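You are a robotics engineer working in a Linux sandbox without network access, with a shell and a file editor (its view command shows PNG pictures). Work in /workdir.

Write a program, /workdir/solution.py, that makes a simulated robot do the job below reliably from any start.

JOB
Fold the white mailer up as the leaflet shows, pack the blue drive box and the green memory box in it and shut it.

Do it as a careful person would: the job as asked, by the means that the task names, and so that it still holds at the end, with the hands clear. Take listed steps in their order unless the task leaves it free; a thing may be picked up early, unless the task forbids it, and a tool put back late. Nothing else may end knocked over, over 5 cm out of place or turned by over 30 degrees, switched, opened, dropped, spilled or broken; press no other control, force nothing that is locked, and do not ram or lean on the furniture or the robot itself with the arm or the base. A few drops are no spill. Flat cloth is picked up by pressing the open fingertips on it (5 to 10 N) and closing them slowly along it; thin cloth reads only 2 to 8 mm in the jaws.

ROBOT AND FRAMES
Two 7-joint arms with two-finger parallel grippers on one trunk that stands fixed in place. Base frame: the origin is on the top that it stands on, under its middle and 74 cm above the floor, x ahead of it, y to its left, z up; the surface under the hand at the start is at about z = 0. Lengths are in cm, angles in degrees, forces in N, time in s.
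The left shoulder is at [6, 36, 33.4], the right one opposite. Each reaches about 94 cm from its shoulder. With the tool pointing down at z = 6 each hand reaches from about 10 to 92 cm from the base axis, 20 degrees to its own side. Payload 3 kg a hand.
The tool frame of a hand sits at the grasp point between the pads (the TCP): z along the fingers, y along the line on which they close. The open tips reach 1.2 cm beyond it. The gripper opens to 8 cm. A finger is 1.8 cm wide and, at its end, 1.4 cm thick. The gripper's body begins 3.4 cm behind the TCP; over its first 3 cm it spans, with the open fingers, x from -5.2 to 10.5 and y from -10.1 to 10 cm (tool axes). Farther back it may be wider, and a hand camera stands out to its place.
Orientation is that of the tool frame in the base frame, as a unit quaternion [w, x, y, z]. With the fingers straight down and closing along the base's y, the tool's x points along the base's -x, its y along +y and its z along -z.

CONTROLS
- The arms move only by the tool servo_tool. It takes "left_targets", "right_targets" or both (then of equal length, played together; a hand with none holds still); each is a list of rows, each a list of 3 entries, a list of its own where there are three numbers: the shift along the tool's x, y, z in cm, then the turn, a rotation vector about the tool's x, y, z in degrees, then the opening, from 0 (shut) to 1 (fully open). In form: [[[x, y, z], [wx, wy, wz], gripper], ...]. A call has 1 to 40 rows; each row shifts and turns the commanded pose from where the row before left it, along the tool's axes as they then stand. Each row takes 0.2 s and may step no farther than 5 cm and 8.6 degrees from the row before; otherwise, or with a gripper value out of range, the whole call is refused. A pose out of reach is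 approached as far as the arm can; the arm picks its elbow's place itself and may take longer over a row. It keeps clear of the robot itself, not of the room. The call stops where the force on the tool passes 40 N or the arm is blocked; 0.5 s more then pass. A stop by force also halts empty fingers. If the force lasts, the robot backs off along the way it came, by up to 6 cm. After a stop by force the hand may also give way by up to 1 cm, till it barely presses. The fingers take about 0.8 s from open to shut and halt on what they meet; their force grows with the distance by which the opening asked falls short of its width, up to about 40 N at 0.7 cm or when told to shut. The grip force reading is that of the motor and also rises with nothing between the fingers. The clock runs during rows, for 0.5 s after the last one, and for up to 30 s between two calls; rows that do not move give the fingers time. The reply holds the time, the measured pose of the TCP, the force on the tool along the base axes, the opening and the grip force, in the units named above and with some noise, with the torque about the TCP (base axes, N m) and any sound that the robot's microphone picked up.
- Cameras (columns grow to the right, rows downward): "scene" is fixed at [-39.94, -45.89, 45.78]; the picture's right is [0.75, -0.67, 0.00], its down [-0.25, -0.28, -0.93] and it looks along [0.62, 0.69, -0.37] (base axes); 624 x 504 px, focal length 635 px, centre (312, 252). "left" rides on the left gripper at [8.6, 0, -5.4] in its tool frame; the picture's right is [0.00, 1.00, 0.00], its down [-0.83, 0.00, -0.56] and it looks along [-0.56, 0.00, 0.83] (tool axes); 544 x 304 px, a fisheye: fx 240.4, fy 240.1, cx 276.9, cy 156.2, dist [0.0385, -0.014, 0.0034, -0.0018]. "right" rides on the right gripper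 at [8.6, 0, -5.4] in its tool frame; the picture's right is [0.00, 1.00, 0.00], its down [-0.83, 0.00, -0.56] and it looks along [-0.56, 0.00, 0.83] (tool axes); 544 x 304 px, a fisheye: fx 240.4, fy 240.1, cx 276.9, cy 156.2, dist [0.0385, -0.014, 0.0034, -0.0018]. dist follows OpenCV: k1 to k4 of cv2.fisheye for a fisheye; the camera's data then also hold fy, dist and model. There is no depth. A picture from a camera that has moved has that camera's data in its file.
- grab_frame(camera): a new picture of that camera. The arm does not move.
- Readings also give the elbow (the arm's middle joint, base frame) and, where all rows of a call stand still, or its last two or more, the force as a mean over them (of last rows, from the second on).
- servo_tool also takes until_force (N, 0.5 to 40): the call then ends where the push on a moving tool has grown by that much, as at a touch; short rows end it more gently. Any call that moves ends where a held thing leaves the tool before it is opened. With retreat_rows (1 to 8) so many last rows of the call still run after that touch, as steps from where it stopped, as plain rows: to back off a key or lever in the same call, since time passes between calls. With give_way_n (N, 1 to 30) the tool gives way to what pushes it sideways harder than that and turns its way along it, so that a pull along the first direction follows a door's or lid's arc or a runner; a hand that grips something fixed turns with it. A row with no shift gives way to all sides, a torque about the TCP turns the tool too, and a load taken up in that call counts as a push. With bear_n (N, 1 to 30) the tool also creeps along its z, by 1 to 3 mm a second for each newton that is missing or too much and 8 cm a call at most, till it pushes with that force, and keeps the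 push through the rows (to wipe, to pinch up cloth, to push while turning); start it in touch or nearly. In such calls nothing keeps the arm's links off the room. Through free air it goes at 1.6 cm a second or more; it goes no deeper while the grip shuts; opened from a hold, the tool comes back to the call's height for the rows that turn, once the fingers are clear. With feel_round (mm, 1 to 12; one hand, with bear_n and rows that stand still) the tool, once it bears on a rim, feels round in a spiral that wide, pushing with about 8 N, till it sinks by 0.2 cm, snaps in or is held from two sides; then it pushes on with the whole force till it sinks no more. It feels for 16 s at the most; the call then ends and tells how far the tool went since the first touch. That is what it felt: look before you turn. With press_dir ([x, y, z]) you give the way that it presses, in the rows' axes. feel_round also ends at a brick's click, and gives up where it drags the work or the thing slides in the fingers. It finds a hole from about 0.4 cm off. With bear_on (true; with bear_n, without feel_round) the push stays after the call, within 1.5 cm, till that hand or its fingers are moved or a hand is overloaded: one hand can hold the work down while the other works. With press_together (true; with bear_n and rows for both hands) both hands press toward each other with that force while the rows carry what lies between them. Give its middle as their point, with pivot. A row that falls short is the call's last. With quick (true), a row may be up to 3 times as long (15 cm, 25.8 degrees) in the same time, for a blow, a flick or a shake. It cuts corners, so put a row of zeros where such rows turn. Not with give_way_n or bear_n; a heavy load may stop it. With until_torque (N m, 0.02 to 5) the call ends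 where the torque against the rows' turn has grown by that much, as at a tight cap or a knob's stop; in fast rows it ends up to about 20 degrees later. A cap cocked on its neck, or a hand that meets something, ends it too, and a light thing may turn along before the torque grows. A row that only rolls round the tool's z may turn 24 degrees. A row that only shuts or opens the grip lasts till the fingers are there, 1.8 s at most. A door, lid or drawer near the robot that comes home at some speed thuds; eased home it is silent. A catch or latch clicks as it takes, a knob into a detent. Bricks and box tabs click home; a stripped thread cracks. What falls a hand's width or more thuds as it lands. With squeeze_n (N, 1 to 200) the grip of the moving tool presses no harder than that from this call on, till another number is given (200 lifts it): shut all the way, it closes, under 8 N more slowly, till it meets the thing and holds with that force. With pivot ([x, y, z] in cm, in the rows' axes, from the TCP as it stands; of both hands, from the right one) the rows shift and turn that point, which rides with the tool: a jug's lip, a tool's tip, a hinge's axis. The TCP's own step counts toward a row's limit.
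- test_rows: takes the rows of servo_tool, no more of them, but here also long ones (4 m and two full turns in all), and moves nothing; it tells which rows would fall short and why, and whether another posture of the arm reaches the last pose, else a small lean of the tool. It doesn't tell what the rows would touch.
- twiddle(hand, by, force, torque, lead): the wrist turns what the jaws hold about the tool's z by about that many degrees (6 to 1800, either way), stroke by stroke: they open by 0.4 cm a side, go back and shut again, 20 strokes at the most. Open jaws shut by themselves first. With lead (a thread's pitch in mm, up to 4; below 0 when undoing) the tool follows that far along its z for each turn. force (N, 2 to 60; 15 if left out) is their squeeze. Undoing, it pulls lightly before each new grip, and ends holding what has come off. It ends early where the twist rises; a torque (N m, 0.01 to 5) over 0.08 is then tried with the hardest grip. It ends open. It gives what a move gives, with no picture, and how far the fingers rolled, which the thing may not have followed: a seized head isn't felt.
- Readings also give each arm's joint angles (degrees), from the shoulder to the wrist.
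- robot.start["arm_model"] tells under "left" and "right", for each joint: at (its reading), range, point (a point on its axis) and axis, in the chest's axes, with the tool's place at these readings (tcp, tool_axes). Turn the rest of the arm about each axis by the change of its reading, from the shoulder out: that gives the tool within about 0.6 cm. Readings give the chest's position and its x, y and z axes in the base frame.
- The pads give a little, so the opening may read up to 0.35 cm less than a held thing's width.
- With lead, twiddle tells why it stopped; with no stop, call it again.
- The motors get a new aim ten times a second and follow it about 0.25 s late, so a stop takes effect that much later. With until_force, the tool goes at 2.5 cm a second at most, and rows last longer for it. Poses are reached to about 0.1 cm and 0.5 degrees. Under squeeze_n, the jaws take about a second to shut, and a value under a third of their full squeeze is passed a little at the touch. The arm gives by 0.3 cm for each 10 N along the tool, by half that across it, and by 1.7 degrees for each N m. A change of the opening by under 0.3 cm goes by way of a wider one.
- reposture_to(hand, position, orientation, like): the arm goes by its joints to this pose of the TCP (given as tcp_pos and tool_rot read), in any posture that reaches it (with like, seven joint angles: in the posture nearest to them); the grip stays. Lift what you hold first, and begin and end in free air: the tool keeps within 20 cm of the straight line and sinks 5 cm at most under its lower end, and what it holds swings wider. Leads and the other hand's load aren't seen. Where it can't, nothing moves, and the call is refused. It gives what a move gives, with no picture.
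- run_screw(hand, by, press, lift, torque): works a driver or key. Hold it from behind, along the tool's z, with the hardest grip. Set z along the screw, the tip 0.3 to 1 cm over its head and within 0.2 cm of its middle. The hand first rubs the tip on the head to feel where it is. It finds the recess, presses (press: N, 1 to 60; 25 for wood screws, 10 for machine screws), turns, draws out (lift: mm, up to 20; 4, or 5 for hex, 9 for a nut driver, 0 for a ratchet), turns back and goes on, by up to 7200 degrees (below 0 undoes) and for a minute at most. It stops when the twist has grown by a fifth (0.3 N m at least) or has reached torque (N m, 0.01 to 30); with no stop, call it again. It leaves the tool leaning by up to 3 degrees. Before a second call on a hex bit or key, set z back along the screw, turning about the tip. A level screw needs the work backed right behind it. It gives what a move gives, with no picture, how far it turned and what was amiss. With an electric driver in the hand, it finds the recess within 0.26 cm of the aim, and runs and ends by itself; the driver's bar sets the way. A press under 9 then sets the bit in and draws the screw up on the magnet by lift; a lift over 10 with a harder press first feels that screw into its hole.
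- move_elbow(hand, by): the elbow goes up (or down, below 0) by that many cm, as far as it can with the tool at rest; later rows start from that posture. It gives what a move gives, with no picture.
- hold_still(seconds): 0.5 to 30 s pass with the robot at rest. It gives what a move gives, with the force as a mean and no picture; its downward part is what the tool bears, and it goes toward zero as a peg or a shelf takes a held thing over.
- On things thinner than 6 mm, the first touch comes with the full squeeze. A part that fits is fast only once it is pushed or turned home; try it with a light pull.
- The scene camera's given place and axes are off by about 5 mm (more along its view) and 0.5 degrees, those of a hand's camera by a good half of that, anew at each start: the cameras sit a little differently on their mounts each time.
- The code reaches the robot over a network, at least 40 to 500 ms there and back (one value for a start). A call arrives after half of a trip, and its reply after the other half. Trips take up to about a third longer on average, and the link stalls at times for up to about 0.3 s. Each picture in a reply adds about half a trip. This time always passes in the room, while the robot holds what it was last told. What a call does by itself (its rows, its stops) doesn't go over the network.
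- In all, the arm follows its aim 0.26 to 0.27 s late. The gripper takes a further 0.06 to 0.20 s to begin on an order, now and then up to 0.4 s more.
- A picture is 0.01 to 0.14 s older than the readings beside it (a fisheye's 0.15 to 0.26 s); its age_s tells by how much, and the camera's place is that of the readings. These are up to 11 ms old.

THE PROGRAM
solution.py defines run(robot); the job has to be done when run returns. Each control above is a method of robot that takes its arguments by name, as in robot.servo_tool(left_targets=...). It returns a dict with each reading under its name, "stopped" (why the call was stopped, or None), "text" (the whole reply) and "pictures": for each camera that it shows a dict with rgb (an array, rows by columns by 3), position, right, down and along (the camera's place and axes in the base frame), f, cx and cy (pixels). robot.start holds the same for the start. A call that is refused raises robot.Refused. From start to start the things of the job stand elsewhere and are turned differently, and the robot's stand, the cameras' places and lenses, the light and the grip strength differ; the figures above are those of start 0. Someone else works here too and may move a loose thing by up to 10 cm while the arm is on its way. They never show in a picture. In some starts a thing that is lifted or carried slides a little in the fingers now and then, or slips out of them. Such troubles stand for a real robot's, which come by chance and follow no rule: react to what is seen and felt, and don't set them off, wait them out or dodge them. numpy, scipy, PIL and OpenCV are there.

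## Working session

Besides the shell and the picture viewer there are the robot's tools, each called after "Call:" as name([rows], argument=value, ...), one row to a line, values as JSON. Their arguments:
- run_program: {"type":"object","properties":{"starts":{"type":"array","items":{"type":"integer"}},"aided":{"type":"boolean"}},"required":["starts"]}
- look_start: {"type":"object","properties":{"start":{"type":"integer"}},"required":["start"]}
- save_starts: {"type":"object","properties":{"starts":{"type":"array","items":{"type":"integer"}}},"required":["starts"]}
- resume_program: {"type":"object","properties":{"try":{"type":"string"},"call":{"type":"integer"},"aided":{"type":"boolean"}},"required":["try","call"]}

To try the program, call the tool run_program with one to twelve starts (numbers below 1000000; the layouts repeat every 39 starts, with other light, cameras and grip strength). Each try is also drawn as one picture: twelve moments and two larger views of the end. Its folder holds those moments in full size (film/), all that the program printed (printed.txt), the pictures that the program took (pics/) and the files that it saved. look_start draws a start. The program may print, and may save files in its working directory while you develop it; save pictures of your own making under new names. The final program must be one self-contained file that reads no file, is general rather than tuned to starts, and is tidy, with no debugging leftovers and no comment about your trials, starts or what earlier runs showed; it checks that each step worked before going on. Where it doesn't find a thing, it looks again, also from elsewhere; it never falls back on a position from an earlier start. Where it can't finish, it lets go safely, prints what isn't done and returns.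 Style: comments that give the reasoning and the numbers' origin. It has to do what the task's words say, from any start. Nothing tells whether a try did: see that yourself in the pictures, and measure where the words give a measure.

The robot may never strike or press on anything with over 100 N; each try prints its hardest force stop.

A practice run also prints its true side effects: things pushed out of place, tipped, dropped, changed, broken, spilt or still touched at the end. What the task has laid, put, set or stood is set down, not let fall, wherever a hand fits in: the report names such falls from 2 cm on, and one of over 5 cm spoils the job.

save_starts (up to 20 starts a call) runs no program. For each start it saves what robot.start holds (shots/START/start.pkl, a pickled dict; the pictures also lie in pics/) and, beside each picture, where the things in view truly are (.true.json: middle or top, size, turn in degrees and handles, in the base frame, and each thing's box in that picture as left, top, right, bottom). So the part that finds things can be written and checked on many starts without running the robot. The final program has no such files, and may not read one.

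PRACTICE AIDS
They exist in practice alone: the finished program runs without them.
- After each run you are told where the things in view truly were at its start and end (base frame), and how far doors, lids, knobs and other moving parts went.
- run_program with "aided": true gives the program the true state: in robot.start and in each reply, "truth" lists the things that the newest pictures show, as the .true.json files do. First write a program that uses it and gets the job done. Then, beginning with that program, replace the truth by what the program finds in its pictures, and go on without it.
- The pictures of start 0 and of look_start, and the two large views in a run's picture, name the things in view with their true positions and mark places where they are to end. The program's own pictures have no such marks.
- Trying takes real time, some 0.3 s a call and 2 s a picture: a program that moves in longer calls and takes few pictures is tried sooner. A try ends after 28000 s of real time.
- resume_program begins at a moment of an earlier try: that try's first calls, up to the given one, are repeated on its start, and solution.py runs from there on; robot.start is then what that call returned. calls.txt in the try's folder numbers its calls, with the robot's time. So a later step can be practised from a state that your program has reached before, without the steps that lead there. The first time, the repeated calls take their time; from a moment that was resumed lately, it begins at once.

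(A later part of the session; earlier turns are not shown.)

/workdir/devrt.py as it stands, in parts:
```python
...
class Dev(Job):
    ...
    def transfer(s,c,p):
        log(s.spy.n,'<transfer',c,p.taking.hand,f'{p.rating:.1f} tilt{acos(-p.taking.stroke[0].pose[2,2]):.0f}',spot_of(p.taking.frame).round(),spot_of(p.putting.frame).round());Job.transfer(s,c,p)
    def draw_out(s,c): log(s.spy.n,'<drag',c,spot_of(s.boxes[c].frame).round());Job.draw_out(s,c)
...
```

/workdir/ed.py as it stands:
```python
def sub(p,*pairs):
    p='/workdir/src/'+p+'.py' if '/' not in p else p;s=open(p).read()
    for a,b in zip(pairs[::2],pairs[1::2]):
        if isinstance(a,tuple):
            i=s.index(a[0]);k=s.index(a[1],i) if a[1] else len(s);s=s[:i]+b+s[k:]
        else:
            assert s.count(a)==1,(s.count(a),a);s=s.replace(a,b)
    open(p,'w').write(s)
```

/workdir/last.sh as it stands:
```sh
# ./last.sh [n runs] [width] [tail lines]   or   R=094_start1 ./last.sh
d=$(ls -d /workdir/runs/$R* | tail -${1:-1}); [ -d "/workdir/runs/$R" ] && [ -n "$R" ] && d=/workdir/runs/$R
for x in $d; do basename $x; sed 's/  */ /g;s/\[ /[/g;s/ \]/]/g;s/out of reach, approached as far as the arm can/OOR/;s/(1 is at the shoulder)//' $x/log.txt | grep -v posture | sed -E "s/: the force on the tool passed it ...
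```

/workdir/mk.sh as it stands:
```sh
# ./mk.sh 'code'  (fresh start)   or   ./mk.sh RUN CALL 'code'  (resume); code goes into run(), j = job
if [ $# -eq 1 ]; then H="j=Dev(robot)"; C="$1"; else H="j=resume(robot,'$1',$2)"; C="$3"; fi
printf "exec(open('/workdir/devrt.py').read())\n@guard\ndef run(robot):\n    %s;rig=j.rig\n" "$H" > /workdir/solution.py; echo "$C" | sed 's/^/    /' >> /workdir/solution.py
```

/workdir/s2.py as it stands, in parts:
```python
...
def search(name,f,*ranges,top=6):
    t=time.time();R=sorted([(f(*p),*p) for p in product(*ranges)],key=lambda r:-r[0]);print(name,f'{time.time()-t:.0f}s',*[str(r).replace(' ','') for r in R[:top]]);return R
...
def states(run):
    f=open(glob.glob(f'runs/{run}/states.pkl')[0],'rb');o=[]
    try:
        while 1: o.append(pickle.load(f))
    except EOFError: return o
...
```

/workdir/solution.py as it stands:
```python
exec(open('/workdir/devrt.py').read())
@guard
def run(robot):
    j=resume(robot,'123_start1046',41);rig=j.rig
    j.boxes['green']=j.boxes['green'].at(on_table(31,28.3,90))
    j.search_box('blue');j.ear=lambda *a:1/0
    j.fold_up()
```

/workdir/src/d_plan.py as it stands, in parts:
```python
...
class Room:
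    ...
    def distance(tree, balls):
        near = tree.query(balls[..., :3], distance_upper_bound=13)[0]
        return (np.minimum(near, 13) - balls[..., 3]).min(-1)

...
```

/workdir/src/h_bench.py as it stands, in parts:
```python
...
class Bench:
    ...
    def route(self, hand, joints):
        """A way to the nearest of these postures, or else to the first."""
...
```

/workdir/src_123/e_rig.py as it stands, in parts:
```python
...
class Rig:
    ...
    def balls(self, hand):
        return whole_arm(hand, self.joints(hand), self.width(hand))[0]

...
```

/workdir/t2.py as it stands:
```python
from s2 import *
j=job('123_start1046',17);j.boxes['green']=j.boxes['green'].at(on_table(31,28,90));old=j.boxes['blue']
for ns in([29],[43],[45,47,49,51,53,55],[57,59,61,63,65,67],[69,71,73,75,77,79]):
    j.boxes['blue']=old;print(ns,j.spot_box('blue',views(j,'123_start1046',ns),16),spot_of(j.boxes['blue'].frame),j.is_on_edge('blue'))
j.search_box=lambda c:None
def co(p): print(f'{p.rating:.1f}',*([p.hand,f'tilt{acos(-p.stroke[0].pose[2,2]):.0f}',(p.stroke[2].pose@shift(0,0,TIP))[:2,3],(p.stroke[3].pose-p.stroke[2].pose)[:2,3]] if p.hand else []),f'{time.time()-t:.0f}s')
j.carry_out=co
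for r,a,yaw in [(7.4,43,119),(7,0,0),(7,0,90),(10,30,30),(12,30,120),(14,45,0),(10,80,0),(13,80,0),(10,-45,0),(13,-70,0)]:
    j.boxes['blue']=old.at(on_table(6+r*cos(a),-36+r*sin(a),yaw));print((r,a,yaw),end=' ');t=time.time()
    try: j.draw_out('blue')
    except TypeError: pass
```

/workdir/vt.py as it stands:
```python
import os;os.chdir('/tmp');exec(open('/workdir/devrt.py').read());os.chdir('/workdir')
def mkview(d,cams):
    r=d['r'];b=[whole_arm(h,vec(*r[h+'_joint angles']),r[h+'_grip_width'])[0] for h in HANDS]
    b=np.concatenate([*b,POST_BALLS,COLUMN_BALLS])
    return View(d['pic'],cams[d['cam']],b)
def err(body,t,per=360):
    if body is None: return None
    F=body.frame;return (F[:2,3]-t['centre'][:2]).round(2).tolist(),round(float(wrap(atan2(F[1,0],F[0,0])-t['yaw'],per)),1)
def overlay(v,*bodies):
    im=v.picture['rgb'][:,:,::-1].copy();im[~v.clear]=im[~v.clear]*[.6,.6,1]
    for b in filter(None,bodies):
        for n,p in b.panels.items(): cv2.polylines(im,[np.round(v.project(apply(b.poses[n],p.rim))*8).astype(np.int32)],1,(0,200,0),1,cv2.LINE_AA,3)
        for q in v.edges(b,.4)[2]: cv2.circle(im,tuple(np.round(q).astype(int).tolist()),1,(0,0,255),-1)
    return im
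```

```bash
cd /workdir && ./last.sh 1 170
```

```text
125_start1046
43 <drag blue [12. -31. -61.]
 REFUSED it found no way there; nothing moved right [8.0, -30.2, 0.7, 154.9, 5.1, 88.8, 6.9] [27.0, 16.0, 31.0, 163.0, -8.0, 66.0, 13.0] [-15.7, -30.0, 3.2, 141.2, -6.0, 
 REFUSED it found no way there; nothing moved right [8.0, -30.2, 0.7, 154.9, 5.1, 88.8, 6.9] [27.0, 16.0, 31.0, 163.0, -8.0, 66.0, 13.0] [-15.7, -30.0, 3.2, 141.2, -6.0, 
 REFUSED it found no way there; nothing moved right [8.0, -30.2, 0.7, 154.9, 5.1, 88.8, 6.9] [27.0, 16.0, 31.0, 163.0, -8.0, 66.0, 13.0] [-15.7, -30.0, 3.2, 141.2, -6.0, 
 REFUSED it found no way there; nothing moved right [8.0, -30.2, 0.7, 154.9, 5.1, 88.8, 6.9] [27.0, 16.0, 31.0, 163.0, -8.0, 66.0, 13.0] [-15.7, -30.0, 3.2, 141.2, -6.0, 
 REFUSED it found no way there; nothing moved right [8.1, -30.1, 0.8, 154.9, 5.1, 88.8, 6.9] [27.0, 16.0, 31.0, 163.0, -8.0, 66.0, 13.0] [-15.7, -30.0, 3.2, 141.2, -6.0, 
 REFUSED it found no way there; nothing moved right [8.1, -30.1, 0.8, 154.9, 5.1, 88.8, 6.9] [27.0, 16.0, 31.0, 163.0, -8.0, 66.0, 13.0] [-15.7, -30.0, 3.2, 141.2, -6.0, 
 REFUSED it found no way there; nothing moved right [8.1, -30.1, 0.8, 154.9, 5.1, 88.8, 6.9] [27.0, 16.0, 31.0, 163.0, -8.0, 66.0, 13.0] [-15.7, -30.0, 3.2, 141.2, -6.0, 
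 REFUSED it found no way there; nothing moved right [8.1, -30.1, 0.8, 154.9, 5.1, 88.8, 6.9] [27.0, 16.0, 31.0, 163.0, -8.0, 66.0, 13.0] [-15.7, -30.0, 3.2, 141.2, -6.0, 
! 46 setting the blue box aside: the right arm found no free way
48 <drag blue [11. -31. -61.]
 REFUSED it found no way there; nothing moved right [7.9, -31.5, 0.6, 156.0, 4.7, 89.2, 6.7] [27.0, 16.0, 31.0, 163.0, -8.0, 66.0, 13.0] [-15.7, -30.0, 3.2, 141.2, -6.0, 
 REFUSED it found no way there; nothing moved right [7.9, -31.5, 0.6, 156.0, 4.7, 89.2, 6.7] [27.0, 16.0, 31.0, 163.0, -8.0, 66.0, 13.0] [-15.7, -30.0, 3.2, 141.2, -6.0, 
 REFUSED it found no way there; nothing moved right [7.9, -31.5, 0.6, 156.0, 4.7, 89.2, 6.7] [27.0, 16.0, 31.0, 163.0, -8.0, 66.0, 13.0] [-15.7, -30.0, 3.2, 141.2, -6.0, 
 REFUSED it found no way there; nothing moved right [7.9, -31.5, 0.6, 156.0, 4.7, 89.2, 6.7] [27.0, 16.0, 31.0, 163.0, -8.0, 66.0, 13.0] [-15.7, -30.0, 3.2, 141.2, -6.0, 
 REFUSED it found no way there; nothing moved right [7.9, -31.5, 0.6, 156.0, 4.7, 89.2, 6.7] [27.0, 16.0, 31.0, 163.0, -8.0, 66.0, 13.0] [-15.7, -30.0, 3.2, 141.2, -6.0, 
 REFUSED it found no way there; nothing moved right [7.9, -31.5, 0.6, 156.0, 4.7, 89.2, 6.7] [27.0, 16.0, 31.0, 163.0, -8.0, 66.0, 13.0] [-15.7, -30.0, 3.2, 141.2, -6.0, 
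 REFUSED it found no way there; nothing moved right [7.9, -31.5, 0.6, 156.0, 4.7, 89.2, 6.7] [27.0, 16.0, 31.0, 163.0, -8.0, 66.0, 13.0] [-15.7, -30.0, 3.2, 141.2, -6.0, 
 REFUSED it found no way there; nothing moved right [7.9, -31.5, 0.6, 156.0, 4.7, 89.2, 6.7] [27.0, 16.0, 31.0, 163.0, -8.0, 66.0, 13.0] [-15.7, -30.0, 3.2, 141.2, -6.0, 
! 51 setting the blue box aside: the right arm found no free way
53 <drag blue [11. -31. -61.]
 REFUSED it found no way there; nothing moved right [7.9, -31.5, 0.6, 156.0, 4.7, 89.2, 6.7] [36.0, 12.0, 8.0, 165.0, 11.0, 64.0, 7.0] [-15.7, -30.0, 3.2, 141.2, -6.0, 10
 REFUSED it found no way there; nothing moved right [7.9, -31.5, 0.6, 156.0, 4.7, 89.2, 6.7] [36.0, 12.0, 8.0, 165.0, 11.0, 64.0, 7.0] [-15.7, -30.0, 3.2, 141.2, -6.0, 10
 REFUSED it found no way there; nothing moved right [7.9, -31.5, 0.6, 156.0, 4.7, 89.2, 6.7] [36.0, 12.0, 8.0, 165.0, 11.0, 64.0, 7.0] [-15.7, -30.0, 3.2, 141.2, -6.0, 10
 REFUSED it found no way there; nothing moved right [7.9, -31.5, 0.6, 156.0, 4.7, 89.2, 6.7] [36.0, 12.0, 8.0, 165.0, 11.0, 64.0, 7.0] [-15.7, -30.0, 3.2, 141.2, -6.0, 10
 REFUSED it found no way there; nothing moved right [7.9, -31.5, 0.6, 156.0, 4.7, 89.2, 6.7] [36.0, 12.0, 8.0, 165.0, 11.0, 64.0, 7.0] [-15.7, -30.0, 3.2, 141.2, -6.0, 10
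 REFUSED it found no way there; nothing moved right [7.9, -31.5, 0.6, 156.0, 4.7, 89.2, 6.7] [36.0, 12.0, 8.0, 165.0, 11.0, 64.0, 7.0] [-15.7, -30.0, 3.2, 141.2, -6.0, 10
 REFUSED it found no way there; nothing moved right [7.9, -31.5, 0.6, 156.0, 4.7, 89.2, 6.7] [36.0, 12.0, 8.0, 165.0, 11.0, 64.0, 7.0] [-15.7, -30.0, 3.2, 141.2, -6.0, 10
 REFUSED it found no way there; nothing moved right [7.9, -31.5, 0.6, 156.0, 4.7, 89.2, 6.7] [36.0, 12.0, 8.0, 165.0, 11.0, 64.0, 7.0] [-15.7, -30.0, 3.2, 141.2, -6.0, 10
! 56 setting the blue box aside: the right arm found no free way
58 <drag blue [11. -31. -61.]
 REFUSED it found no way there; nothing moved right [7.9, -31.5, 0.6, 156.0, 4.7, 89.2, 6.7] [27.0, 16.0, 31.0, 163.0, -8.0, 66.0, 13.0] [-15.7, -30.0, 3.2, 141.2, -6.0, 
 REFUSED it found no way there; nothing moved right [7.9, -31.5, 0.6, 156.0, 4.7, 89.2, 6.7] [27.0, 16.0, 31.0, 163.0, -8.0, 66.0, 13.0] [-15.7, -30.0, 3.2, 141.2, -6.0, 
 REFUSED it found no way there; nothing moved right [7.9, -31.5, 0.6, 156.0, 4.7, 89.2, 6.7] [27.0, 16.0, 31.0, 163.0, -8.0, 66.0, 13.0] [-15.7, -30.0, 3.2, 141.2, -6.0, 
 REFUSED it found no way there; nothing moved right [7.9, -31.5, 0.6, 156.0, 4.7, 89.2, 6.7] [27.0, 16.0, 31.0, 163.0, -8.0, 66.0, 13.0] [-15.7, -30.0, 3.2, 141.2, -6.0, 
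 REFUSED it found no way there; nothing moved right [7.9, -31.5, 0.6, 156.0, 4.7, 89.2, 6.7] [27.0, 16.0, 31.0, 163.0, -8.0, 66.0, 13.0] [-15.7, -30.0, 3.2, 141.2, -6.0, 
 REFUSED it found no way there; nothing moved right [7.9, -31.5, 0.6, 156.0, 4.7, 89.2, 6.7] [27.0, 16.0, 31.0, 163.0, -8.0, 66.0, 13.0] [-15.7, -30.0, 3.2, 141.2, -6.0, 
 REFUSED it found no way there; nothing moved right [7.9, -31.5, 0.6, 156.0, 4.7, 89.2, 6.7] [27.0, 16.0, 31.0, 163.0, -8.0, 66.0, 13.0] [-15.7, -30.0, 3.2, 141.2, -6.0, 
 REFUSED it found no way there; nothing moved right [7.9, -31.5, 0.6, 156.0, 4.7, 89.2, 6.7] [27.0, 16.0, 31.0, 163.0, -8.0, 66.0, 13.0] [-15.7, -30.0, 3.2, 141.2, -6.0, 
! 61 setting the blue box aside: the right arm found no free way
63 <drag blue [11. -31. -61.]
 REFUSED it found no way there; nothing moved right [7.9, -31.5, 0.6, 156.0, 4.7, 89.2, 6.7] [10.0, 14.0, 31.0, 166.0, 4.0, 63.0, 13.0] [-15.7, -30.0, 3.2, 141.2, -6.0, 1
 REFUSED it found no way there; nothing moved right [7.9, -31.5, 0.6, 156.0, 4.7, 89.2, 6.7] [10.0, 14.0, 31.0, 166.0, 4.0, 63.0, 13.0] [-15.7, -30.0, 3.2, 141.2, -6.0, 1
 REFUSED it found no way there; nothing moved right [7.9, -31.5, 0.6, 156.0, 4.7, 89.2, 6.7] [10.0, 14.0, 31.0, 166.0, 4.0, 63.0, 13.0] [-15.7, -30.0, 3.2, 141.2, -6.0, 1
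 REFUSED it found no way there; nothing moved right [7.9, -31.5, 0.6, 156.0, 4.7, 89.2, 6.7] [10.0, 14.0, 31.0, 166.0, 4.0, 63.0, 13.0] [-15.7, -30.0, 3.2, 141.2, -6.0, 1
 REFUSED it found no way there; nothing moved right [7.9, -31.5, 0.6, 156.0, 4.7, 89.2, 6.7] [10.0, 14.0, 31.0, 166.0, 4.0, 63.0, 13.0] [-15.7, -30.0, 3.2, 141.2, -6.0, 1
 REFUSED it found no way there; nothing moved right [7.9, -31.5, 0.6, 156.0, 4.7, 89.2, 6.7] [10.0, 14.0, 31.0, 166.0, 4.0, 63.0, 13.0] [-15.7, -30.0, 3.2, 141.2, -6.0, 1
 REFUSED it found no way there; nothing moved right [7.9, -31.5, 0.6, 156.0, 4.7, 89.2, 6.7] [10.0, 14.0, 31.0, 166.0, 4.0, 63.0, 13.0] [-15.7, -30.0, 3.2, 141.2, -6.0, 1
 REFUSED it found no way there; nothing moved right [7.9, -31.5, 0.6, 156.0, 4.7, 89.2, 6.7] [10.0, 14.0, 31.0, 166.0, 4.0, 63.0, 13.0] [-15.7, -30.0, 3.2, 141.2, -6.0, 1
! 66 setting the blue box aside: the right arm found no free way
68 <drag blue [11. -31. -61.]
 REFUSED it found no way there; nothing moved right [7.9, -31.5, 0.6, 156.0, 4.7, 89.2, 6.7] [10.0, 20.0, 45.0, 163.0, -15.0, 67.0, 19.0] [-15.7, -30.0, 3.2, 141.2, -6.0,
 REFUSED it found no way there; nothing moved right [7.9, -31.5, 0.6, 156.0, 4.7, 89.2, 6.7] [10.0, 20.0, 45.0, 163.0, -15.0, 67.0, 19.0] [-15.7, -30.0, 3.2, 141.2, -6.0,
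 REFUSED it found no way there; nothing moved right [7.9, -31.5, 0.6, 156.0, 4.7, 89.2, 6.7] [10.0, 20.0, 45.0, 163.0, -15.0, 67.0, 19.0] [-15.7, -30.0, 3.2, 141.2, -6.0,
 REFUSED it found no way there; nothing moved right [7.9, -31.5, 0.6, 156.0, 4.7, 89.2, 6.7] [10.0, 20.0, 45.0, 163.0, -15.0, 67.0, 19.0] [-15.7, -30.0, 3.2, 141.2, -6.0,
 REFUSED it found no way there; nothing moved right [7.9, -31.5, 0.6, 156.0, 4.7, 89.2, 6.7] [10.0, 20.0, 45.0, 163.0, -15.0, 67.0, 19.0] [-15.7, -30.0, 3.2, 141.2, -6.0,
 REFUSED it found no way there; nothing moved right [7.9, -31.5, 0.6, 156.0, 4.7, 89.2, 6.7] [10.0, 20.0, 45.0, 163.0, -15.0, 67.0, 19.0] [-15.7, -30.0, 3.2, 141.2, -6.0,
 REFUSED it found no way there; nothing moved right [7.9, -31.5, 0.6, 156.0, 4.7, 89.2, 6.7] [10.0, 20.0, 45.0, 163.0, -15.0, 67.0, 19.0] [-15.7, -30.0, 3.2, 141.2, -6.0,
 REFUSED it found no way there; nothing moved right [7.9, -31.5, 0.6, 156.0, 4.7, 89.2, 6.7] [10.0, 20.0, 45.0, 163.0, -15.0, 67.0, 19.0] [-15.7, -30.0, 3.2, 141.2, -6.0,
! 71 setting the blue box aside: the right arm found no free way
73 <drag blue [11. -31. -61.]
 REFUSED it found no way there; nothing moved right [7.9, -31.5, 0.6, 156.0, 4.7, 89.2, 6.7] [-8.0, 18.0, 45.0, 166.0, -3.0, 63.0, 19.0] [-15.7, -30.0, 3.2, 141.2, -6.0, 
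 REFUSED it found no way there; nothing moved right [7.9, -31.5, 0.6, 156.0, 4.7, 89.2, 6.7] [-8.0, 18.0, 45.0, 166.0, -3.0, 63.0, 19.0] [-15.7, -30.0, 3.2, 141.2, -6.0, 
 REFUSED it found no way there; nothing moved right [7.9, -31.5, 0.6, 156.0, 4.7, 89.2, 6.7] [-8.0, 18.0, 45.0, 166.0, -3.0, 63.0, 19.0] [-15.7, -30.0, 3.2, 141.2, -6.0, 
 REFUSED it found no way there; nothing moved right [7.9, -31.5, 0.6, 156.0, 4.7, 89.2, 6.7] [-8.0, 18.0, 45.0, 166.0, -3.0, 63.0, 19.0] [-15.7, -30.0, 3.2, 141.2, -6.0, 
 REFUSED it found no way there; nothing moved right [7.9, -31.5, 0.6, 156.0, 4.7, 89.2, 6.7] [-8.0, 18.0, 45.0, 166.0, -3.0, 63.0, 19.0] [-15.7, -30.0, 3.2, 141.2, -6.0, 
 REFUSED it found no way there; nothing moved right [7.9, -31.5, 0.6, 156.0, 4.7, 89.2, 6.7] [-8.0, 18.0, 45.0, 166.0, -3.0, 63.0, 19.0] [-15.7, -30.0, 3.2, 141.2, -6.0, 
 REFUSED it found no way there; nothing moved right [7.9, -31.5, 0.6, 156.0, 4.7, 89.2, 6.7] [-8.0, 18.0, 45.0, 166.0, -3.0, 63.0, 19.0] [-15.7, -30.0, 3.2, 141.2, -6.0, 
 REFUSED it found no way there; nothing moved right [7.9, -31.5, 0.6, 156.0, 4.7, 89.2, 6.7] [-8.0, 18.0, 45.0, 166.0, -3.0, 63.0, 19.0] [-15.7, -30.0, 3.2, 141.2, -6.0, 
! 76 setting the blue box aside: the right arm found no free way
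78 <drag blue [11. -31. -61.]
 REFUSED it found no way there; nothing moved right [7.9, -31.5, 0.6, 156.0, 4.7, 89.2, 6.7] [10.0, 20.0, 45.0, 163.0, -15.0, 67.0, 19.0] [-15.7, -30.0, 3.2, 141.2, -6.0,
 REFUSED it found no way there; nothing moved right [7.9, -31.5, 0.6, 156.0, 4.7, 89.2, 6.7] [10.0, 20.0, 45.0, 163.0, -15.0, 67.0, 19.0] [-15.7, -30.0, 3.2, 141.2, -6.0,
 REFUSED it found no way there; nothing moved right [7.9, -31.5, 0.6, 156.0, 4.7, 89.2, 6.7] [10.0, 20.0, 45.0, 163.0, -15.0, 67.0, 19.0] [-15.7, -30.0, 3.2, 141.2, -6.0,
 REFUSED it found no way there; nothing moved right [7.9, -31.5, 0.6, 156.0, 4.7, 89.2, 6.7] [10.0, 20.0, 45.0, 163.0, -15.0, 67.0, 19.0] [-15.7, -30.0, 3.2, 141.2, -6.0,
 REFUSED it found no way there; nothing moved right [7.9, -31.5, 0.6, 156.0, 4.7, 89.2, 6.7] [10.0, 20.0, 45.0, 163.0, -15.0, 67.0, 19.0] [-15.7, -30.0, 3.2, 141.2, -6.0,
 REFUSED it found no way there; nothing moved right [7.9, -31.5, 0.6, 156.0, 4.7, 89.2, 6.7] [10.0, 20.0, 45.0, 163.0, -15.0, 67.0, 19.0] [-15.7, -30.0, 3.2, 141.2, -6.0,
 REFUSED it found no way there; nothing moved right [7.9, -31.5, 0.6, 156.0, 4.7, 89.2, 6.7] [10.0, 20.0, 45.0, 163.0, -15.0, 67.0, 19.0] [-15.7, -30.0, 3.2, 141.2, -6.0,
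 REFUSED it found no way there; nothing moved right [7.9, -31.5, 0.6, 156.0, 4.7, 89.2, 6.7] [10.0, 20.0, 45.0, 163.0, -15.0, 67.0, 19.0] [-15.7, -30.0, 3.2, 141.2, -6.0,
! 81 setting the blue box aside: the right arm found no free way
CRASH Unfinished('setting the blue box aside') [('run', 7), ('fold_up', 171), ('clear_zone', 56), ('attempt', 72), ('attempt', 52)]
```

```bash
cd /workdir && sed -i 's/| cut -c1-${2:-200} |/| cut -c1-${2:-200} | sed -E "s,(REFUSED.{26}).*,\\1," | uniq |/' last.sh && ./mk.sh 123_start1046 41 "j.boxes['green']=j.boxes['green'].at(on_table(31,28.3,90));j.boxes['blue']=j.boxes['blue'].at(on_table(11.4,-30.9,119))
for h in ('right','left'):
    s=drag(vec(10.5,-26.3,1.6), rz(210) @ attitude(1, 0, -62, 4),vec(8,3,0));s=[Way(s[0].pose@shift(0,0,-8),.4)]+s
    p=j.plan(np.eye(4),h,s);log(h,p.rating)
    try:
        j.take_places(p)
        for w in rig.steps(h,[w._replace(stride=2) for w in s[1:4]]):
            rig.play(h,[w]);log((rig.pose(h)@shift(0,0,TIP))[:3,3],(w.pose@shift(0,0,TIP))[:3,3],rig.force(h))
    except Mishap as e: log(e)
    rig.play(h,s[1::-1]);j.retire(h)"
```

```text
(no output)
```

Call:
resume_program(try="123_start1046", call=41)

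```text
start 1046: the program ran to its end; ended at 83 s after 7 calls; force stops 0; side effects: none; picture: runs/126_start1046/film.png
truly, at the start (base frame, cm): white mailer middle [19.7, 4.5, 0.2], turned 102.0 degrees; blue drive box middle [15.4, -24.5, 0.8], turned 125.0 degrees; white mailer inside top [19.4, 4.4, 0.3], turned 102.0 degrees; green memory box middle [0.0, 22.0, 0.8], turned -47.0 degrees; white mailer left front ear middle [30.0, -4.5, 0.2], turned to -0.0 degrees (shut 90.0, open 0.0); white mailer left inner wall middle [23.5, -13.4, 0.2], turned to 0.0 degrees (shut 90.0, open 0.0); white mailer left wall top middle [22.8, -10.3, 0.2], turned to 0.0 degrees (shut 90.0, open 0.0); white mailer left outer wall middle [22.1, -7.1, 0.2], turned to -0.0 degrees (shut 90.0, open 0.0); white mailer front wall middle [27.9, 6.2, 0.2], turned to 0.0 degrees (shut 90.0, open 0.0)
truly, at the end (base frame, cm): white mailer middle [19.7, 4.5, 0.2], turned 102.0 degrees; blue drive box middle [11.4, -30.9, 0.8], turned 119.0 degrees; white mailer inside top [19.4, 4.4, 0.3], turned 102.0 degrees; green memory box middle [31.0, 28.3, 0.8], turned -90.0 degrees; white mailer left inner wall middle [23.5, -13.4, 0.2], turned to 0.0 degrees (shut 90.0, open 0.0); white mailer left back ear middle [13.9, -7.8, 0.2], turned to 0.0 degrees (shut 90.0, open 0.0); white mailer left lid wing middle [5.5, -8.5, 0.2], turned to 0.0 degrees (shut 90.0, open 0.0); white mailer left wall top middle [22.8, -10.3, 0.2], turned to 0.0 degrees (shut 90.0, open 0.0); white mailer left outer wall middle [22.1, -7.1, 0.2], turned to -0.0 degrees (shut 90.0, open 0.0); white mailer left front ear middle [30.0, -4.5, 0.2], turned to -0.0 degrees (shut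 90.0, open 0.0); white mailer lid middle [3.5, 1.1, 0.2], turned to -0.0 degrees (shut 90.0, open 0.0); white mailer back wall middle [11.6, 2.8, 0.2], turned to -0.0 degrees (shut 90.0, open 0.0); white mailer tuck flap middle [-4.1, -0.5, 0.2], turned to -0.0 degrees (shut 90.0, open 0.0); white mailer front wall middle [27.9, 6.2, 0.2], turned to 0.0 degrees (shut 90.0, open 0.0); white mailer right lid wing middle [1.5, 10.8, 0.2], turned to 0.0 degrees (shut 90.0, open 0.0); white mailer right back ear middle [9.5, 13.5, 0.2], turned to 0.0 degrees (shut 90.0, open 0.0)
truly, parts that move: white mailer left front ear turns from 90 (shut) to 0 (open) degrees: -0 at the start, -0 to -0 on the way, -0 at the end; white mailer left inner wall turns from 90 (shut) to 0 (open) degrees: 0 at the start, 0 to 0 on the way, 0 at the end; white mailer left wall top turns from 90 (shut) to 0 (open) degrees: 0 at the start, 0 to 0 on the way, 0 at the end; white mailer left outer wall turns from 90 (shut) to 0 (open) degrees: -0 at the start, -0 to -0 on the way, -0 at the end; white mailer front wall turns from 90 (shut) to 0 (open) degrees: 0 at the start, 0 to 0 on the way, 0 at the end; white mailer left back ear turns from 90 (shut) to 0 (open) degrees: 0 at the start, 0 to 0 on the way, 0 at the end; white mailer left lid wing turns from 90 (shut) to 0 (open) degrees: 0 at the start, 0 to 0 on the way, 0 at the end; white mailer back wall turns from 90 (shut) to 0 (open) degrees: -0 at the start, -0 to -0 on the way, -0 at the end
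```

```bash
cd /workdir && ./last.sh 1 170 40
```

```text
126_start1046
R0.8621749570609895
[14.9 -23.4 9.3] [15. -23.5 9.3] [-0.8 0.2 -0.8]
[13.4 -24.3 8.4] [13.5 -24.4 8.4] [-0.4 -0.5 0.]
[11.9 -25.2 7.5] [12. -25.4 7.4] [0.3 -0.6 0.3]
 46>> right hand OOR: row 1 (row 1: the arm would meet the robot's body; short by 1.3 cm and 
[11.4 -25.6 7.2] [10.5 -26.3 6.5] [0.5 0.2 0.2]
 47>> right hand OOR: row 1 (row 1: the arm would meet the robot's body; short by 1.2 cm and 
a pose was out of reach
 48>> right hand OOR: row 1 (row 1: the arm would meet the robot's body; short by 1.3 cm and 
CRASH Mishap('a pose was out of reach') [('run', 90), ('run', 14), ('play', 90)]
```

```bash
cd /workdir && sed -i "s/for h in ('right','left')/for h in ('left',)/;s/rz(210)/rz(240)/" solution.py
```

```text
(no output)
```

Call:
resume_program(try="123_start1046", call=41)

```text
start 1046: the program ran to its end; ended at 92 s after 11 calls; force stops 0; side effects: none; picture: runs/127_start1046/film.png
truly, at the start (base frame, cm): white mailer middle [19.7, 4.5, 0.2], turned 102.0 degrees; blue drive box middle [15.4, -24.5, 0.8], turned 125.0 degrees; white mailer inside top [19.4, 4.4, 0.3], turned 102.0 degrees; green memory box middle [0.0, 22.0, 0.8], turned -47.0 degrees; white mailer left front ear middle [30.0, -4.5, 0.2], turned to -0.0 degrees (shut 90.0, open 0.0); white mailer left inner wall middle [23.5, -13.4, 0.2], turned to 0.0 degrees (shut 90.0, open 0.0); white mailer left wall top middle [22.8, -10.3, 0.2], turned to 0.0 degrees (shut 90.0, open 0.0); white mailer left outer wall middle [22.1, -7.1, 0.2], turned to -0.0 degrees (shut 90.0, open 0.0); white mailer front wall middle [27.9, 6.2, 0.2], turned to 0.0 degrees (shut 90.0, open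 0.0)
truly, at the end (base frame, cm): white mailer middle [19.7, 4.5, 0.2], turned 102.0 degrees; blue drive box middle [11.4, -30.9, 0.8], turned 119.0 degrees; white mailer inside top [19.4, 4.4, 0.3], turned 102.0 degrees; green memory box middle [31.0, 28.3, 0.8], turned -90.0 degrees
truly, parts that move: white mailer left front ear turns from 90 (shut) to 0 (open) degrees: -0 at the start, -0 to -0 on the way, -0 at the end; white mailer left inner wall turns from 90 (shut) to 0 (open) degrees: 0 at the start, 0 to 0 on the way, 0 at the end; white mailer left wall top turns from 90 (shut) to 0 (open) degrees: 0 at the start, 0 to 0 on the way, 0 at the end; white mailer left outer wall turns from 90 (shut) to 0 (open) degrees: -0 at the start, -0 to -0 on the way, -0 at the end; white mailer front wall turns from 90 (shut) to 0 (open) degrees: 0 at the start, 0 to 0 on the way, 0 at the end; white mailer right front ear turns from 90 (shut) to 0 (open) degrees: -0 at the start, -0 to -0 on the way, -0 at the end; white mailer right outer wall turns from 90 (shut) to 0 (open) degrees: -0 at the start, -0 to -0 on the way, -0 at the end; white mailer back wall turns from 90 (shut) to 0 (open) degrees: -0 at the start, -0 to -0 on the way, -0 at the end
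```

```bash
cd /workdir && ./last.sh 1 170 40
```

```text
127_start1046
L0.7565029089041302
[13.1 -21.3 9.5] [13.2 -21.3 9.5] [-0.2 -0.1 1.1]
[12.4 -22.5 8.7] [12.5 -22.6 8.7] [-0.2 -0.7 -0.4]
[11.8 -23.7 7.9] [11.8 -23.8 8.] [-1.4 0.6 0.1]
[11.1 -25. 7.2] [11.2 -25.1 7.2] [-0.7 -0.3 -0.4]
[10.4 -26.1 6.6] [10.5 -26.3 6.5] [-0.2 -0.3 -0.4]
 49>> left hand OOR: row 1 (row 1: the arm would meet the robot's body; short by 1.8 cm and 0
a pose was out of reach
```

```bash
cd /workdir && python3 - <<'E'
from ed import sub
sub('d_plan',("        body = balls[:, :len(HAND_BALLS)]","\n\ndef joint_room"),'''        over_table = (balls[..., 2] - balls[..., 3])[:, :len(HAND_BALLS)].min(1)
        return np.min([gap(balls, FIXED_BALLS), self.distance(self.fixed, balls),
                       self.distance(self.work, balls), over_table])
''',"and the wider berth that the arms give to both.","and the berth that the robot gives to both.")
sub('i_move',"unless only a corner sticks out from under an arm's foot.","or near an arm's foot on its outer end.","None], FOOT_BALLS), 3.5))","None], BERTH_BALLS), 3))")
E
python3 t2.py | tail -10; grep -n "def draw_out" -A36 src/i_move.py
```

```text
(7.4, 43, 119) 0.9 right tilt62 [ 10.5 -26.4] [ 4.3 15.9] 1s
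(7, 0, 0) 1.3 right tilt62 [ 17.4 -37.5] [14.3 -8.2] 0s
(7, 0, 90) -inf 0s
(10, 30, 30) 2.1 left tilt30 [ 18.5 -28.8] [14.3  8.2] 0s
(12, 30, 120) 1.6 left tilt30 [ 17.6 -29.3] [14.3  8.2] 0s
(14, 45, 0) 2.1 left tilt30 [ 15.9 -26.1] [14.3  8.2] 0s
(10, 80, 0) 1.3 left tilt62 [ 12.2 -24.7] [ 5.9 10.2] 0s
(13, 80, 0) 1.6 left tilt48 [  8.3 -21.7] [ 3.  11.4] 0s
(10, -45, 0) 1.3 right tilt62 [ 17.5 -43.1] [15.9 -4.3] 0s
(13, -70, 0) 1.9 right tilt48 [ 10.4 -49.7] [16.5  0. ] 0s
244:    def draw_out(self, colour):
245-        """Drag a box into the open from where no hand can grip it.  One on its edge falls flat."""
246-        seemed_on_edge = self.is_on_edge(colour)
247-        self.search_box(colour)
248-        if seemed_on_edge and not self.is_on_edge(colour):  # a slanting view can deceive
249-            return
250-        box = self.boxes[colour]
251-        panel = box.panels["box"]
252-        # The fingertip goes on its middle, or near an arm's foot on its outer end.
253-        tops = [(panel.rim.max(0) - 0.8) * (x, y, 0) for x, y in product((0, 1, -1), repeat=2)]
254-        top = max(apply(box.frame @ shift(0, 0, 2 * panel.half), tops),
255-                  key=lambda point: min(gap(np.append(point, 0)[None], BERTH_BALLS), 3))
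256-        taken = self.taken_cells(colour) | footprint(self.mailer.points(), 0)
257-
258-        def hindrance(move):
259-            """It should end 32 cm from the shoulders, and a hand's breadth from other things."""
260-            swept = np.concatenate([box.points() + move * t for t in (0.4, 0.7, 1)])
261-            reach = min(norm((top + move - SHOULDER * MIRROR[hand])[:2]) for hand in HANDS)
262-            return (np.sum(taken & footprint(swept, 0)) + max(32 - reach, 0) + norm(move) / 10
263-                    + max(13 - self.fixed.query(top + move)[0], 0)
264-                    + 10 * self.is_on_edge(colour) * abs(unit(move) @ box.frame[:3, 0]))
265-
266-        def plan_drag(move):
267-            strokes = (drag(top, rz(yaw) @ attitude(1, 0, lean, 4), move)
268-                       for lean in (30, -30, -48, -62, 12) for yaw in range(0, 360, 30))
269-            plan = best_of(self.plan_beside(room, np.eye(4), hand, stroke)
270-                           for stroke in strokes for hand in HANDS)
271-            return plan.rating, plan, move
272-
273-        room = self.bystanders(colour, self.mailer)
274-        moves = [length * vec(cos(a), sin(a), 0) for length in (6, 10, 14) for a in range(-105, 106, 15)]
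275-        _, plan, move = best_of(map(plan_drag, sorted(moves, key=hindrance)[:12]), 1)[:3]
276-        self.carry_out(plan or Plan(-np.inf))
277-        self.boxes[colour] = box.at(shift(*move) @ box.frame)
278-        self.search_box(colour)
279-
280-    def waiting_places(self, colour, hand, zone):
```

```bash
cd /workdir && python3 - <<'E'
from ed import sub
sub('d_plan',"def search(self, margin, count):","def search(self, margin, count, roundabout):",
"        passed = set()\n","        lengths[0, 1] = lengths[1, 0] = 1e5 if roundabout else 1\n        passed = set()\n")
sub('h_bench',"def route(self, hand, joints):","def route(self, hand, joints, roundabout):",
"        ways = (route.search(*effort) for effort in ((2.5, 100), (1.5, 250), (0.6, 400)) for route in routes)",
"        ways = (route.search(margin, count, roundabout)\n                for margin, count in ((2.5, 100), (1.5, 250), (0.6, 400)) for route in routes)",
"        for _ in range(4):\n            corners = self.route(hand, joints)","        for refusals in range(4):\n            corners = self.route(hand, joints, refusals > 0)")
E
grep -n "route(" *.py | grep -v "^good1\|^final\|^solution" | cut -c1-120
cat > t3.py <<'E'
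from s2 import *
seen=set()
for f in sorted(glob.glob('runs/*/log.txt')):
    L=open(f).read().split('\n');run=f.split('/')[1]
    if int(run[:3])<85: continue
    last=None
    for l in L:
        if '<transfer' in l: last=l
        m=re.match(r'! (\d+) (\w+) the (\w+) box.*not in the jaws',l)
        if m and last:
            n=int(m[1]);n0=int(last.split()[0]);S=[r for r in states(run) if n0<=r['n']<=n+1];h=last.split()[3]
            P=[t for r in S for t in r.get('truth',[]) if t['name'].startswith(m[3])]
            print(run,m[2][:4],m[3],'calls',n-n0,re.sub(r' +',' ',last[last.index('['):]),'->',P and (P[-1]['centre'],P[-1]['tilt']))
E
python3 t3.py
```

```text
095_start1 pack blue calls 10 [ 33. 27. 135.] [27. 5. 95.] -> ([32.2, 10.5, 6.9], 12)
098_start4 sett green calls 5 [ 25. -38. -69.] [ 41. -36. -135.] -> ([29.3, -35.4, 2.3], 90)
098_start5 pack green calls 9 [ 29. -47. 43.] [ 37. -16. 180.] -> ([29.8, -36.4, 0.8], 0)
099_start8 sett blue calls 10 [ 20. 11. 102.] [39. 30. 45.] -> ([38.6, 28.6, 0.8], 0)
099_start9 sett green calls 4 [37. 21. -2.] [38. 23. 0.] -> ([29.3, 23.8, 0.8], 0)
100_start14 sett green calls 5 [ 19. 12. -23.] [37. 22. 0.] -> ([16.9, 19.6, 0.8], 0)
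100_start15 sett green calls 5 [20. 21. 5.] [ 32. 27. -90.] -> ([27.6, 25.5, 0.8], 0)
102_start20 sett blue calls 9 [ 36. 21. -93.] [35. 23. 90.] -> ([35.9, 21.3, 0.8], 0)
103_start1 sett green calls 4 [ 11. 20. -110.] [ 34. -51. 0.] -> ([20.7, 23.3, 0.8], 0)
103_start29 sett blue calls 9 [ 36. 21. -93.] [35. 23. 90.] -> ([35.0, 22.3, 0.8], 0)
103_start35 sett blue calls 5 [22. 12. 49.] [36. 21. 90.] -> ([24.8, 21.1, 0.8], 0)
103_start35 sett blue calls 7 [25. 21. 49.] [36. 21. 90.] -> ([31.1, 22.1, 0.8], 0)
106_start1012 sett blue calls 8 [ 28. -33. 162.] [ 34. -49. 0.] -> ([29.0, -34.0, 0.8], 0)
106_start1014 pack green calls 7 [ 49. -20. -1.] [ 27. 5. 107.] -> ([53.4, -22.0, 0.8], 0)
106_start1019 pack green calls 4 [ 33. -19. 0.] [27. 5. 94.] -> ([32.9, -18.8, 0.8], 0)
114_start1024 pack green calls 7 [35. 25. -4.] [27. 5. 95.] -> ([33.3, 23.3, 0.8], 0)
114_start1026 pack green calls 9 [35. 25. -0.] [27. 5. 95.] -> ([27.5, 7.7, 1.1], 0)
121_start1037 sett green calls 7 [ 14. -18. -152.] [ 45. -26. 0.] -> ([28.5, -12.0, 0.8], 0)
123_start1045 sett blue calls 8 [ 26. -40. -155.] [ 34. -51. 0.] -> ([30.5, -43.1, 0.8], 0)
123_start1047 pack green calls 5 [30. 57. -1.] [27. 5. 94.] -> ([26.6, 65.1, 0.8], 0)
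123_start1053 sett blue calls 7 [ 24. 49. -29.] [ 37. 42. 135.] -> ([25.9, 47.6, 0.8], 0)
124_start1060 pack blue calls 5 [ 37. -41. -89.] [26. 5. 96.] -> ([34.9, -31.5, 0.8], 0)
124_start1062 sett blue calls 4 [ 28. -33. -115.] [ 39. -37. 45.] -> ([20.4, -31.6, 0.8], 0)
124_start1066 sett blue calls 6 [ 16. -20. -162.] [19. 71. 0.] -> ([11.9, -20.1, 0.8], 0)
124_start1066 pack blue calls 8 [19. 71. 90.] [ 24. 5. 108.] -> ([20.3, 69.5, 0.8], 0)
```

```bash
cd /workdir && R=095_start1 ./last.sh 1 130 8; ls runs/095_start1/job*; R=098_start4 ./last.sh 1 130 300 | head -12; ls runs/098_start4/job* | head -3; cat src/a_head.py | sed -n 1,40p
```

```text
095_start1
! 314 folding a wing: stopped in row 22 (left hand) at 43 N
321 t808 L1.5 see [26.5 -10.9 64.5] | rw25 L4
! again 321 folding a wing
334 t845 L1.6 see [26. -11.1 68.] L7 rw89 | L3
340 t864 R2.5 see [23.8 -10.1 103.4] | L3
352 t895 L2.4 see [23.8 -10. 103.6] T25 |
364 t946 L2.5 see [24.6 -9.8 103.4] L94 T84 | true [-0. 0.7 0.6] B91 L88 T91
END li90 lt89 lo90 F84 rt89 ro90 ri90 rw89 B91 L88 T91 lw89
runs/095_start1/job100.pkl
runs/095_start1/job104.pkl
runs/095_start1/job122.pkl
runs/095_start1/job130.pkl
runs/095_start1/job134.pkl
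runs/095_start1/job148.pkl
runs/095_start1/job152.pkl
runs/095_start1/job174.pkl
runs/095_start1/job179.pkl
runs/095_start1/job195.pkl
runs/095_start1/job214.pkl
runs/095_start1/job226.pkl
runs/095_start1/job240.pkl
runs/095_start1/job246.pkl
runs/095_start1/job263.pkl
runs/095_start1/job278.pkl
runs/095_start1/job284.pkl
runs/095_start1/job297.pkl
runs/095_start1/job310.pkl
runs/095_start1/job321.pkl
runs/095_start1/job334.pkl
runs/095_start1/job340.pkl
runs/095_start1/job352.pkl
runs/095_start1/job364.pkl
runs/095_start1/job52.pkl
runs/095_start1/job68.pkl
runs/095_start1/job75.pkl
runs/095_start1/job80.pkl
runs/095_start1/job86.pkl
098_start4
18 found [8. -16. -90.] [23. 15. -122.] [25. -38. -69.]
18 <transfer blue L1.4 tilt15 [23. 15. -122.] [36. 21. 90.]
28 <transfer green R2.6 tilt42 [25. -38. -69.] [41. -36. -135.]
! 33 setting the green box aside: the box is not in the jaws
CRASH Unfinished('finding the green box') [('clear_zone', 56), ('attempt', 71), ('attempt', 43), ('<lambda>', 59), ('search_box', 
runs/098_start4/job18.pkl
"""Fold the white mailer, pack the blue and the green box in it and shut it.

Lengths are in cm, angles in degrees, forces in N.  A pose is a 4 x 4 matrix.
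"""
import re
from itertools import islice, product, takewhile
from typing import NamedTuple

import cv2
import numpy as np
from scipy.sparse.csgraph import dijkstra
from scipy.spatial import cKDTree
from scipy.spatial.transform import Rotation

HANDS = ("left", "right")
SIDE = {"left": 1, "right": -1}  # sign of base y on that arm's side
OTHER = {"left": "right", "right": "left"}


class Unfinished(Exception):
    """A step failed and its retries are used up."""


# ---------------------------------------------------------------- geometry

def vec(*values):
    return np.array(values, float)


def cos(angle):
    return np.cos(np.radians(angle))


def sin(angle):
    return np.sin(np.radians(angle))


def atan2(y, x):
    return np.degrees(np.arctan2(y, x))
```

```bash
cd /workdir && R=095_start1 ./last.sh 1 130 300 | grep -A7 "transfer blue.*27. 5" | cut -c1-110; cp runs/098_start4/job18.pkl runs/098_start4/job33.pkl; ./mk.sh 098_start4 33 "j.boxes['blue']=j.boxes['blue'].at(on_table(36,21,90));j.shunned={h:[] for h in HANDS}
j.back_off();j.search_box('green');log(j.is_on_edge('green'));j.ear=lambda *a:1/0
j.fold_up()"
```

```text
226 <transfer blue L2.1 tilt0 [33. 27. 135.] [27. 5. 95.]
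 234>> stopped in row 6 (left hand): the held thing left the tool; the commanded pose is now the measured one
! 236 packing the blue box: the box is not in the jaws
240 t625 L2.0 see [26.5 4.8 94.6] |
246 t638 L2.8 see [27.6 9.4 117.9] |
 251>> stopped in row 3 (left hand) at 40 N
 253>> stopped in row 2 (left hand) at 40 N
 255>> stopped in row 2 (left hand) at 44 N
```

Call:
resume_program(try="098_start4", call=33, aided=true)

```text
start 4: the program ran to its end; ended at 158 s after 23 calls; force stops 0; side effects: none; picture: runs/128_start4/film.png
truly, at the start (base frame, cm): white mailer middle [8.1, -15.8, 0.2], turned -90.0 degrees; blue drive box middle [23.2, 14.7, 0.8], turned 58.0 degrees; white mailer inside top [8.5, -15.8, 0.3], turned -90.0 degrees; green memory box middle [25.0, -37.7, 0.8], turned 111.0 degrees; mailer leaflet middle [52.1, -8.4, 13.3], turned -91.0 degrees; white mailer tuck flap middle [32.4, -15.9, 0.2], turned to -0.0 degrees (shut 90.0, open 0.0)
truly, at the end (base frame, cm): white mailer middle [8.1, -15.8, 0.2], turned -90.0 degrees; blue drive box middle [36.0, 20.8, 0.8], turned -90.0 degrees; green memory box middle [41.0, -35.7, 0.8], turned 90.0 degrees; white mailer right lid wing middle [24.6, -25.7, 0.2], turned to 0.0 degrees (shut 90.0, open 0.0); white mailer tuck flap middle [32.4, -15.9, 0.2], turned to -0.0 degrees (shut 90.0, open 0.0); insulating tape middle [66.0, -41.0, 1.0], turned -90.0 degrees; mug middle [63.0, -55.0, 4.8], turned -50.0 degrees; white mailer lid middle [24.6, -15.8, 0.2], turned to -0.0 degrees (shut 90.0, open 0.0); white mailer right back ear middle [16.2, -26.7, 0.2], turned to 0.0 degrees (shut 90.0, open 0.0); mailer leaflet middle [52.1, -8.4, 13.3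], turned -91.0 degrees; white mailer back wall middle [16.4, -15.8, 0.2], turned to -0.0 degrees (shut 90.0, open 0.0); white mailer right inner wall middle [8.0, -34.1, 0.2], turned to 0.0 degrees (shut 90.0, open 0.0); white mailer right wall top middle [8.0, -30.8, 0.2], turned to 0.0 degrees (shut 90.0, open 0.0); white mailer right outer wall middle [8.0, -27.6, 0.2], turned to -0.0 degrees (shut 90.0, open 0.0); white mailer left lid wing middle [24.7, -6.0, 0.2], turned to 0.0 degrees (shut 90.0, open 0.0); white mailer left back ear middle [16.3, -4.9, 0.2], turned to 0.0 degrees (shut 90.0, open 0.0)
truly, parts that move: white mailer tuck flap turns from 90 (shut) to 0 (open) degrees: -0 at the start, -0 to -0 on the way, -0 at the end; white mailer right lid wing turns from 90 (shut) to 0 (open) degrees: 0 at the start, 0 to 0 on the way, 0 at the end; white mailer right back ear turns from 90 (shut) to 0 (open) degrees: 0 at the start, 0 to 0 on the way, 0 at the end; white mailer right inner wall turns from 90 (shut) to 0 (open) degrees: 0 at the start, 0 to 0 on the way, 0 at the end; white mailer left inner wall turns from 90 (shut) to 0 (open) degrees: 0 at the start, 0 to 0 on the way, 0 at the end; white mailer left wall top turns from 90 (shut) to 0 (open) degrees: 0 at the start, 0 to 0 on the way, 0 at the end; white mailer left back ear turns from 90 (shut) to 0 (open) degrees: 0 at the start, 0 to 0 on the way, 0 at the end; white mailer left lid wing turns from 90 (shut) to 0 (open) degrees: 0 at the start, 0 to 0 on the way, 0 at the end
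```

```bash
cd /workdir && ./last.sh 1 170 40
```

```text
128_start4
True
38 <drag green [29. -35. -62.]
46 <transfer green R2.2 tilt15 [32. -34. -63.] [41. -36. -90.]
CRASH ZeroDivisionError('division by zero') [('run', 90), ('run', 7), ('fold_up', 173), ('<lambda>', 6)]
```

```bash
cd /workdir && cp runs/095_start1/job226.pkl runs/095_start1/job236.pkl; ./mk.sh 095_start1 236 "j.boxes.pop('green',None);j.boxes['blue']=j.boxes['blue'].at(shift(*rig.pose('left')[:2,3],0));j.shunned={h:[] for h in HANDS}
T=j.transfer;D=j.is_on_edge
def f(*a): j.is_on_edge=D;raise Mishap('forced')
j.is_on_edge=f
j.pack('blue');log(j.spy.T['blue drive box'])"
```

```text
(no output)
```

Call:
resume_program(try="095_start1", call=236, aided=true)

```text
start 1: the program ran to its end; ended at 744 s after 60 calls; force stops 0; side effects: none; picture: runs/129_start1/film.png
truly, at the start (base frame, cm): white mailer middle [28.5, -1.3, 0.2], turned 86.0 degrees; blue drive box middle [25.2, -33.9, 0.8], turned 27.0 degrees; white mailer inside top [28.1, -1.3, 0.3], turned 86.0 degrees; green memory box middle [11.7, 19.9, 0.8], turned 70.0 degrees; white mailer left front ear middle [36.0, -12.7, 0.2], turned to -0.0 degrees (shut 90.0, open 0.0); white mailer left inner wall middle [27.2, -19.6, 0.2], turned to 0.0 degrees (shut 90.0, open 0.0); white mailer right front ear middle [37.5, 8.9, 0.2], turned to -0.0 degrees (shut 90.0, open 0.0); white mailer left wall top middle [27.5, -16.4, 0.2], turned to 0.0 degrees (shut 90.0, open 0.0); white mailer left outer wall middle [27.7, -13.1, 0.2], turned to -0.0 degrees (shut 90.0, open 0.0); white mailer front wall middle [36.8, -1.9, 0.2], turned to 0.0 degrees (shut 90.0, open 0.0); white mailer right wall top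 middle [29.6, 13.7, 0.2], turned to 0.0 degrees (shut 90.0, open 0.0); white mailer right outer wall middle [29.4, 10.4, 0.2], turned to -0.0 degrees (shut 90.0, open 0.0); white mailer right inner wall middle [29.8, 16.9, 0.2], turned to 0.0 degrees (shut 90.0, open 0.0)
truly, at the end (base frame, cm): white mailer middle [20.8, 0.3, 0.2], turned 115.0 degrees; blue drive box middle [20.1, 0.2, 2.7], turned 94.0 degrees; white mailer inside top [20.4, 0.1, 0.3], turned 115.0 degrees; green memory box middle [20.6, 0.1, 1.1], turned 25.0 degrees; white mailer tuck flap middle [13.7, -3.0, 19.0], turned to -0.0 degrees (shut 90.0, open 0.0); white mailer lid middle [14.7, -2.5, 11.2], turned to -1.4 degrees (shut 90.0, open 0.0); white mailer left lid wing middle [18.8, -11.5, 11.3], turned to -0.1 degrees (shut 90.0, open 0.0); white mailer right lid wing middle [10.5, 6.4, 11.3], turned to 0.1 degrees (shut 90.0, open 0.0); white mailer left wall top middle [24.4, -7.4, 6.1], turned to 87.1 degrees (shut 90.0, open 0.0); white mailer back wall middle [15.6, -2.1, 3.1], turned to 83.7 degrees (shut 90.0, open 0.0); white mailer left inner wall middle [24.2, -7.1, 3.2], turned to 92.2 degrees (shut 90.0, open 0.0); white mailer right wall top middle [17.2, 8.1, 6.1], turned to 89.4 degrees (shut 90.0, open 0.0); white mailer left outer wall middle [24.5, -7.7, 3.1], turned to 89.5 degrees (shut 90.0, open 0.0); white mailer front wall middle [26.0, 2.7, 3.1], turned to 83.7 degrees (shut 90.0, open 0.0); white mailer right inner wall middle [17.4, 7.7, 3.2], turned to 89.9 degrees (shut 90.0, open 0.0); white mailer right outer wall middle [17.1, 8.3, 3.1], turned to 89.5 degrees (shut 90.0, open 0.0)
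truly, parts that move: white mailer left front ear turns from 90 (shut) to 0 (open) degrees: -0 at the start, -0 to 145 on the way, 89.4 at the end; white mailer left inner wall turns from 90 (shut) to 0 (open) degrees: 0 at the start, 0 to 108 on the way, 92.2 at the end; white mailer right front ear turns from 90 (shut) to 0 (open) degrees: -0 at the start, -0.1 to 143.5 on the way, 89.4 at the end; white mailer left wall top turns from 90 (shut) to 0 (open) degrees: 0 at the start, -0.6 to 90.8 on the way, 87.1 at the end; white mailer left outer wall turns from 90 (shut) to 0 (open) degrees: -0 at the start, -0.1 to 90.4 on the way, 89.5 at the end; white mailer front wall turns from 90 (shut) to 0 (open) degrees: 0 at the start, 0 to 85.5 on the way, 83.7 at the end; white mailer right wall top turns from 90 (shut) to 0 (open) degrees: 0 at the start, 0 to 90.6 on the way, 89.4 at the end; white mailer right outer wall turns from 90 (shut) to 0 (open) degrees: -0 at the start, -0 to 90.4 on the way, 89.5 at the end
```

```bash
cd /workdir && ./last.sh 1 170 40
```

```text
129_start1
! 0 packing the blue box: forced
241 t627 see [26.5 4.8 94.7] |
243 <transfer blue L2.8 tilt0 [32. 10. 151.] [27. 5. 95.]
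! 246 packing the blue box: the box is no longer where it was
251 t645 L2.8 see [26.6 4.8 94.7] |
253 <transfer blue L2.8 tilt0 [32. 10. 153.] [27. 5. 95.]
! 256 packing the blue box: the box is no longer where it was
261 t663 L2.8 see [26.6 4.8 94.7] |
263 <drag blue [31. 12. -27.]
271 <drag blue [35. 13. -59.]
285 t720 L2.9 l10:0.33 L2.8 L2.2 see [20.7 0.2 114.7] | true [0. -0.3 0.3]
285 <transfer blue L2.8 tilt0 [35. 20. -59.] [21. 0. 115.]
296 t744 L3.0 see [20.8 0.3 114.4] |
{'name': 'blue drive box', 'centre': [20.1, 0.2, 2.7], 'size': [10.5, 4.5, 1.6], 'yaw': 94.0, 'tilt': 0, 'foot_top_z': [1.9, 3.5]}
```

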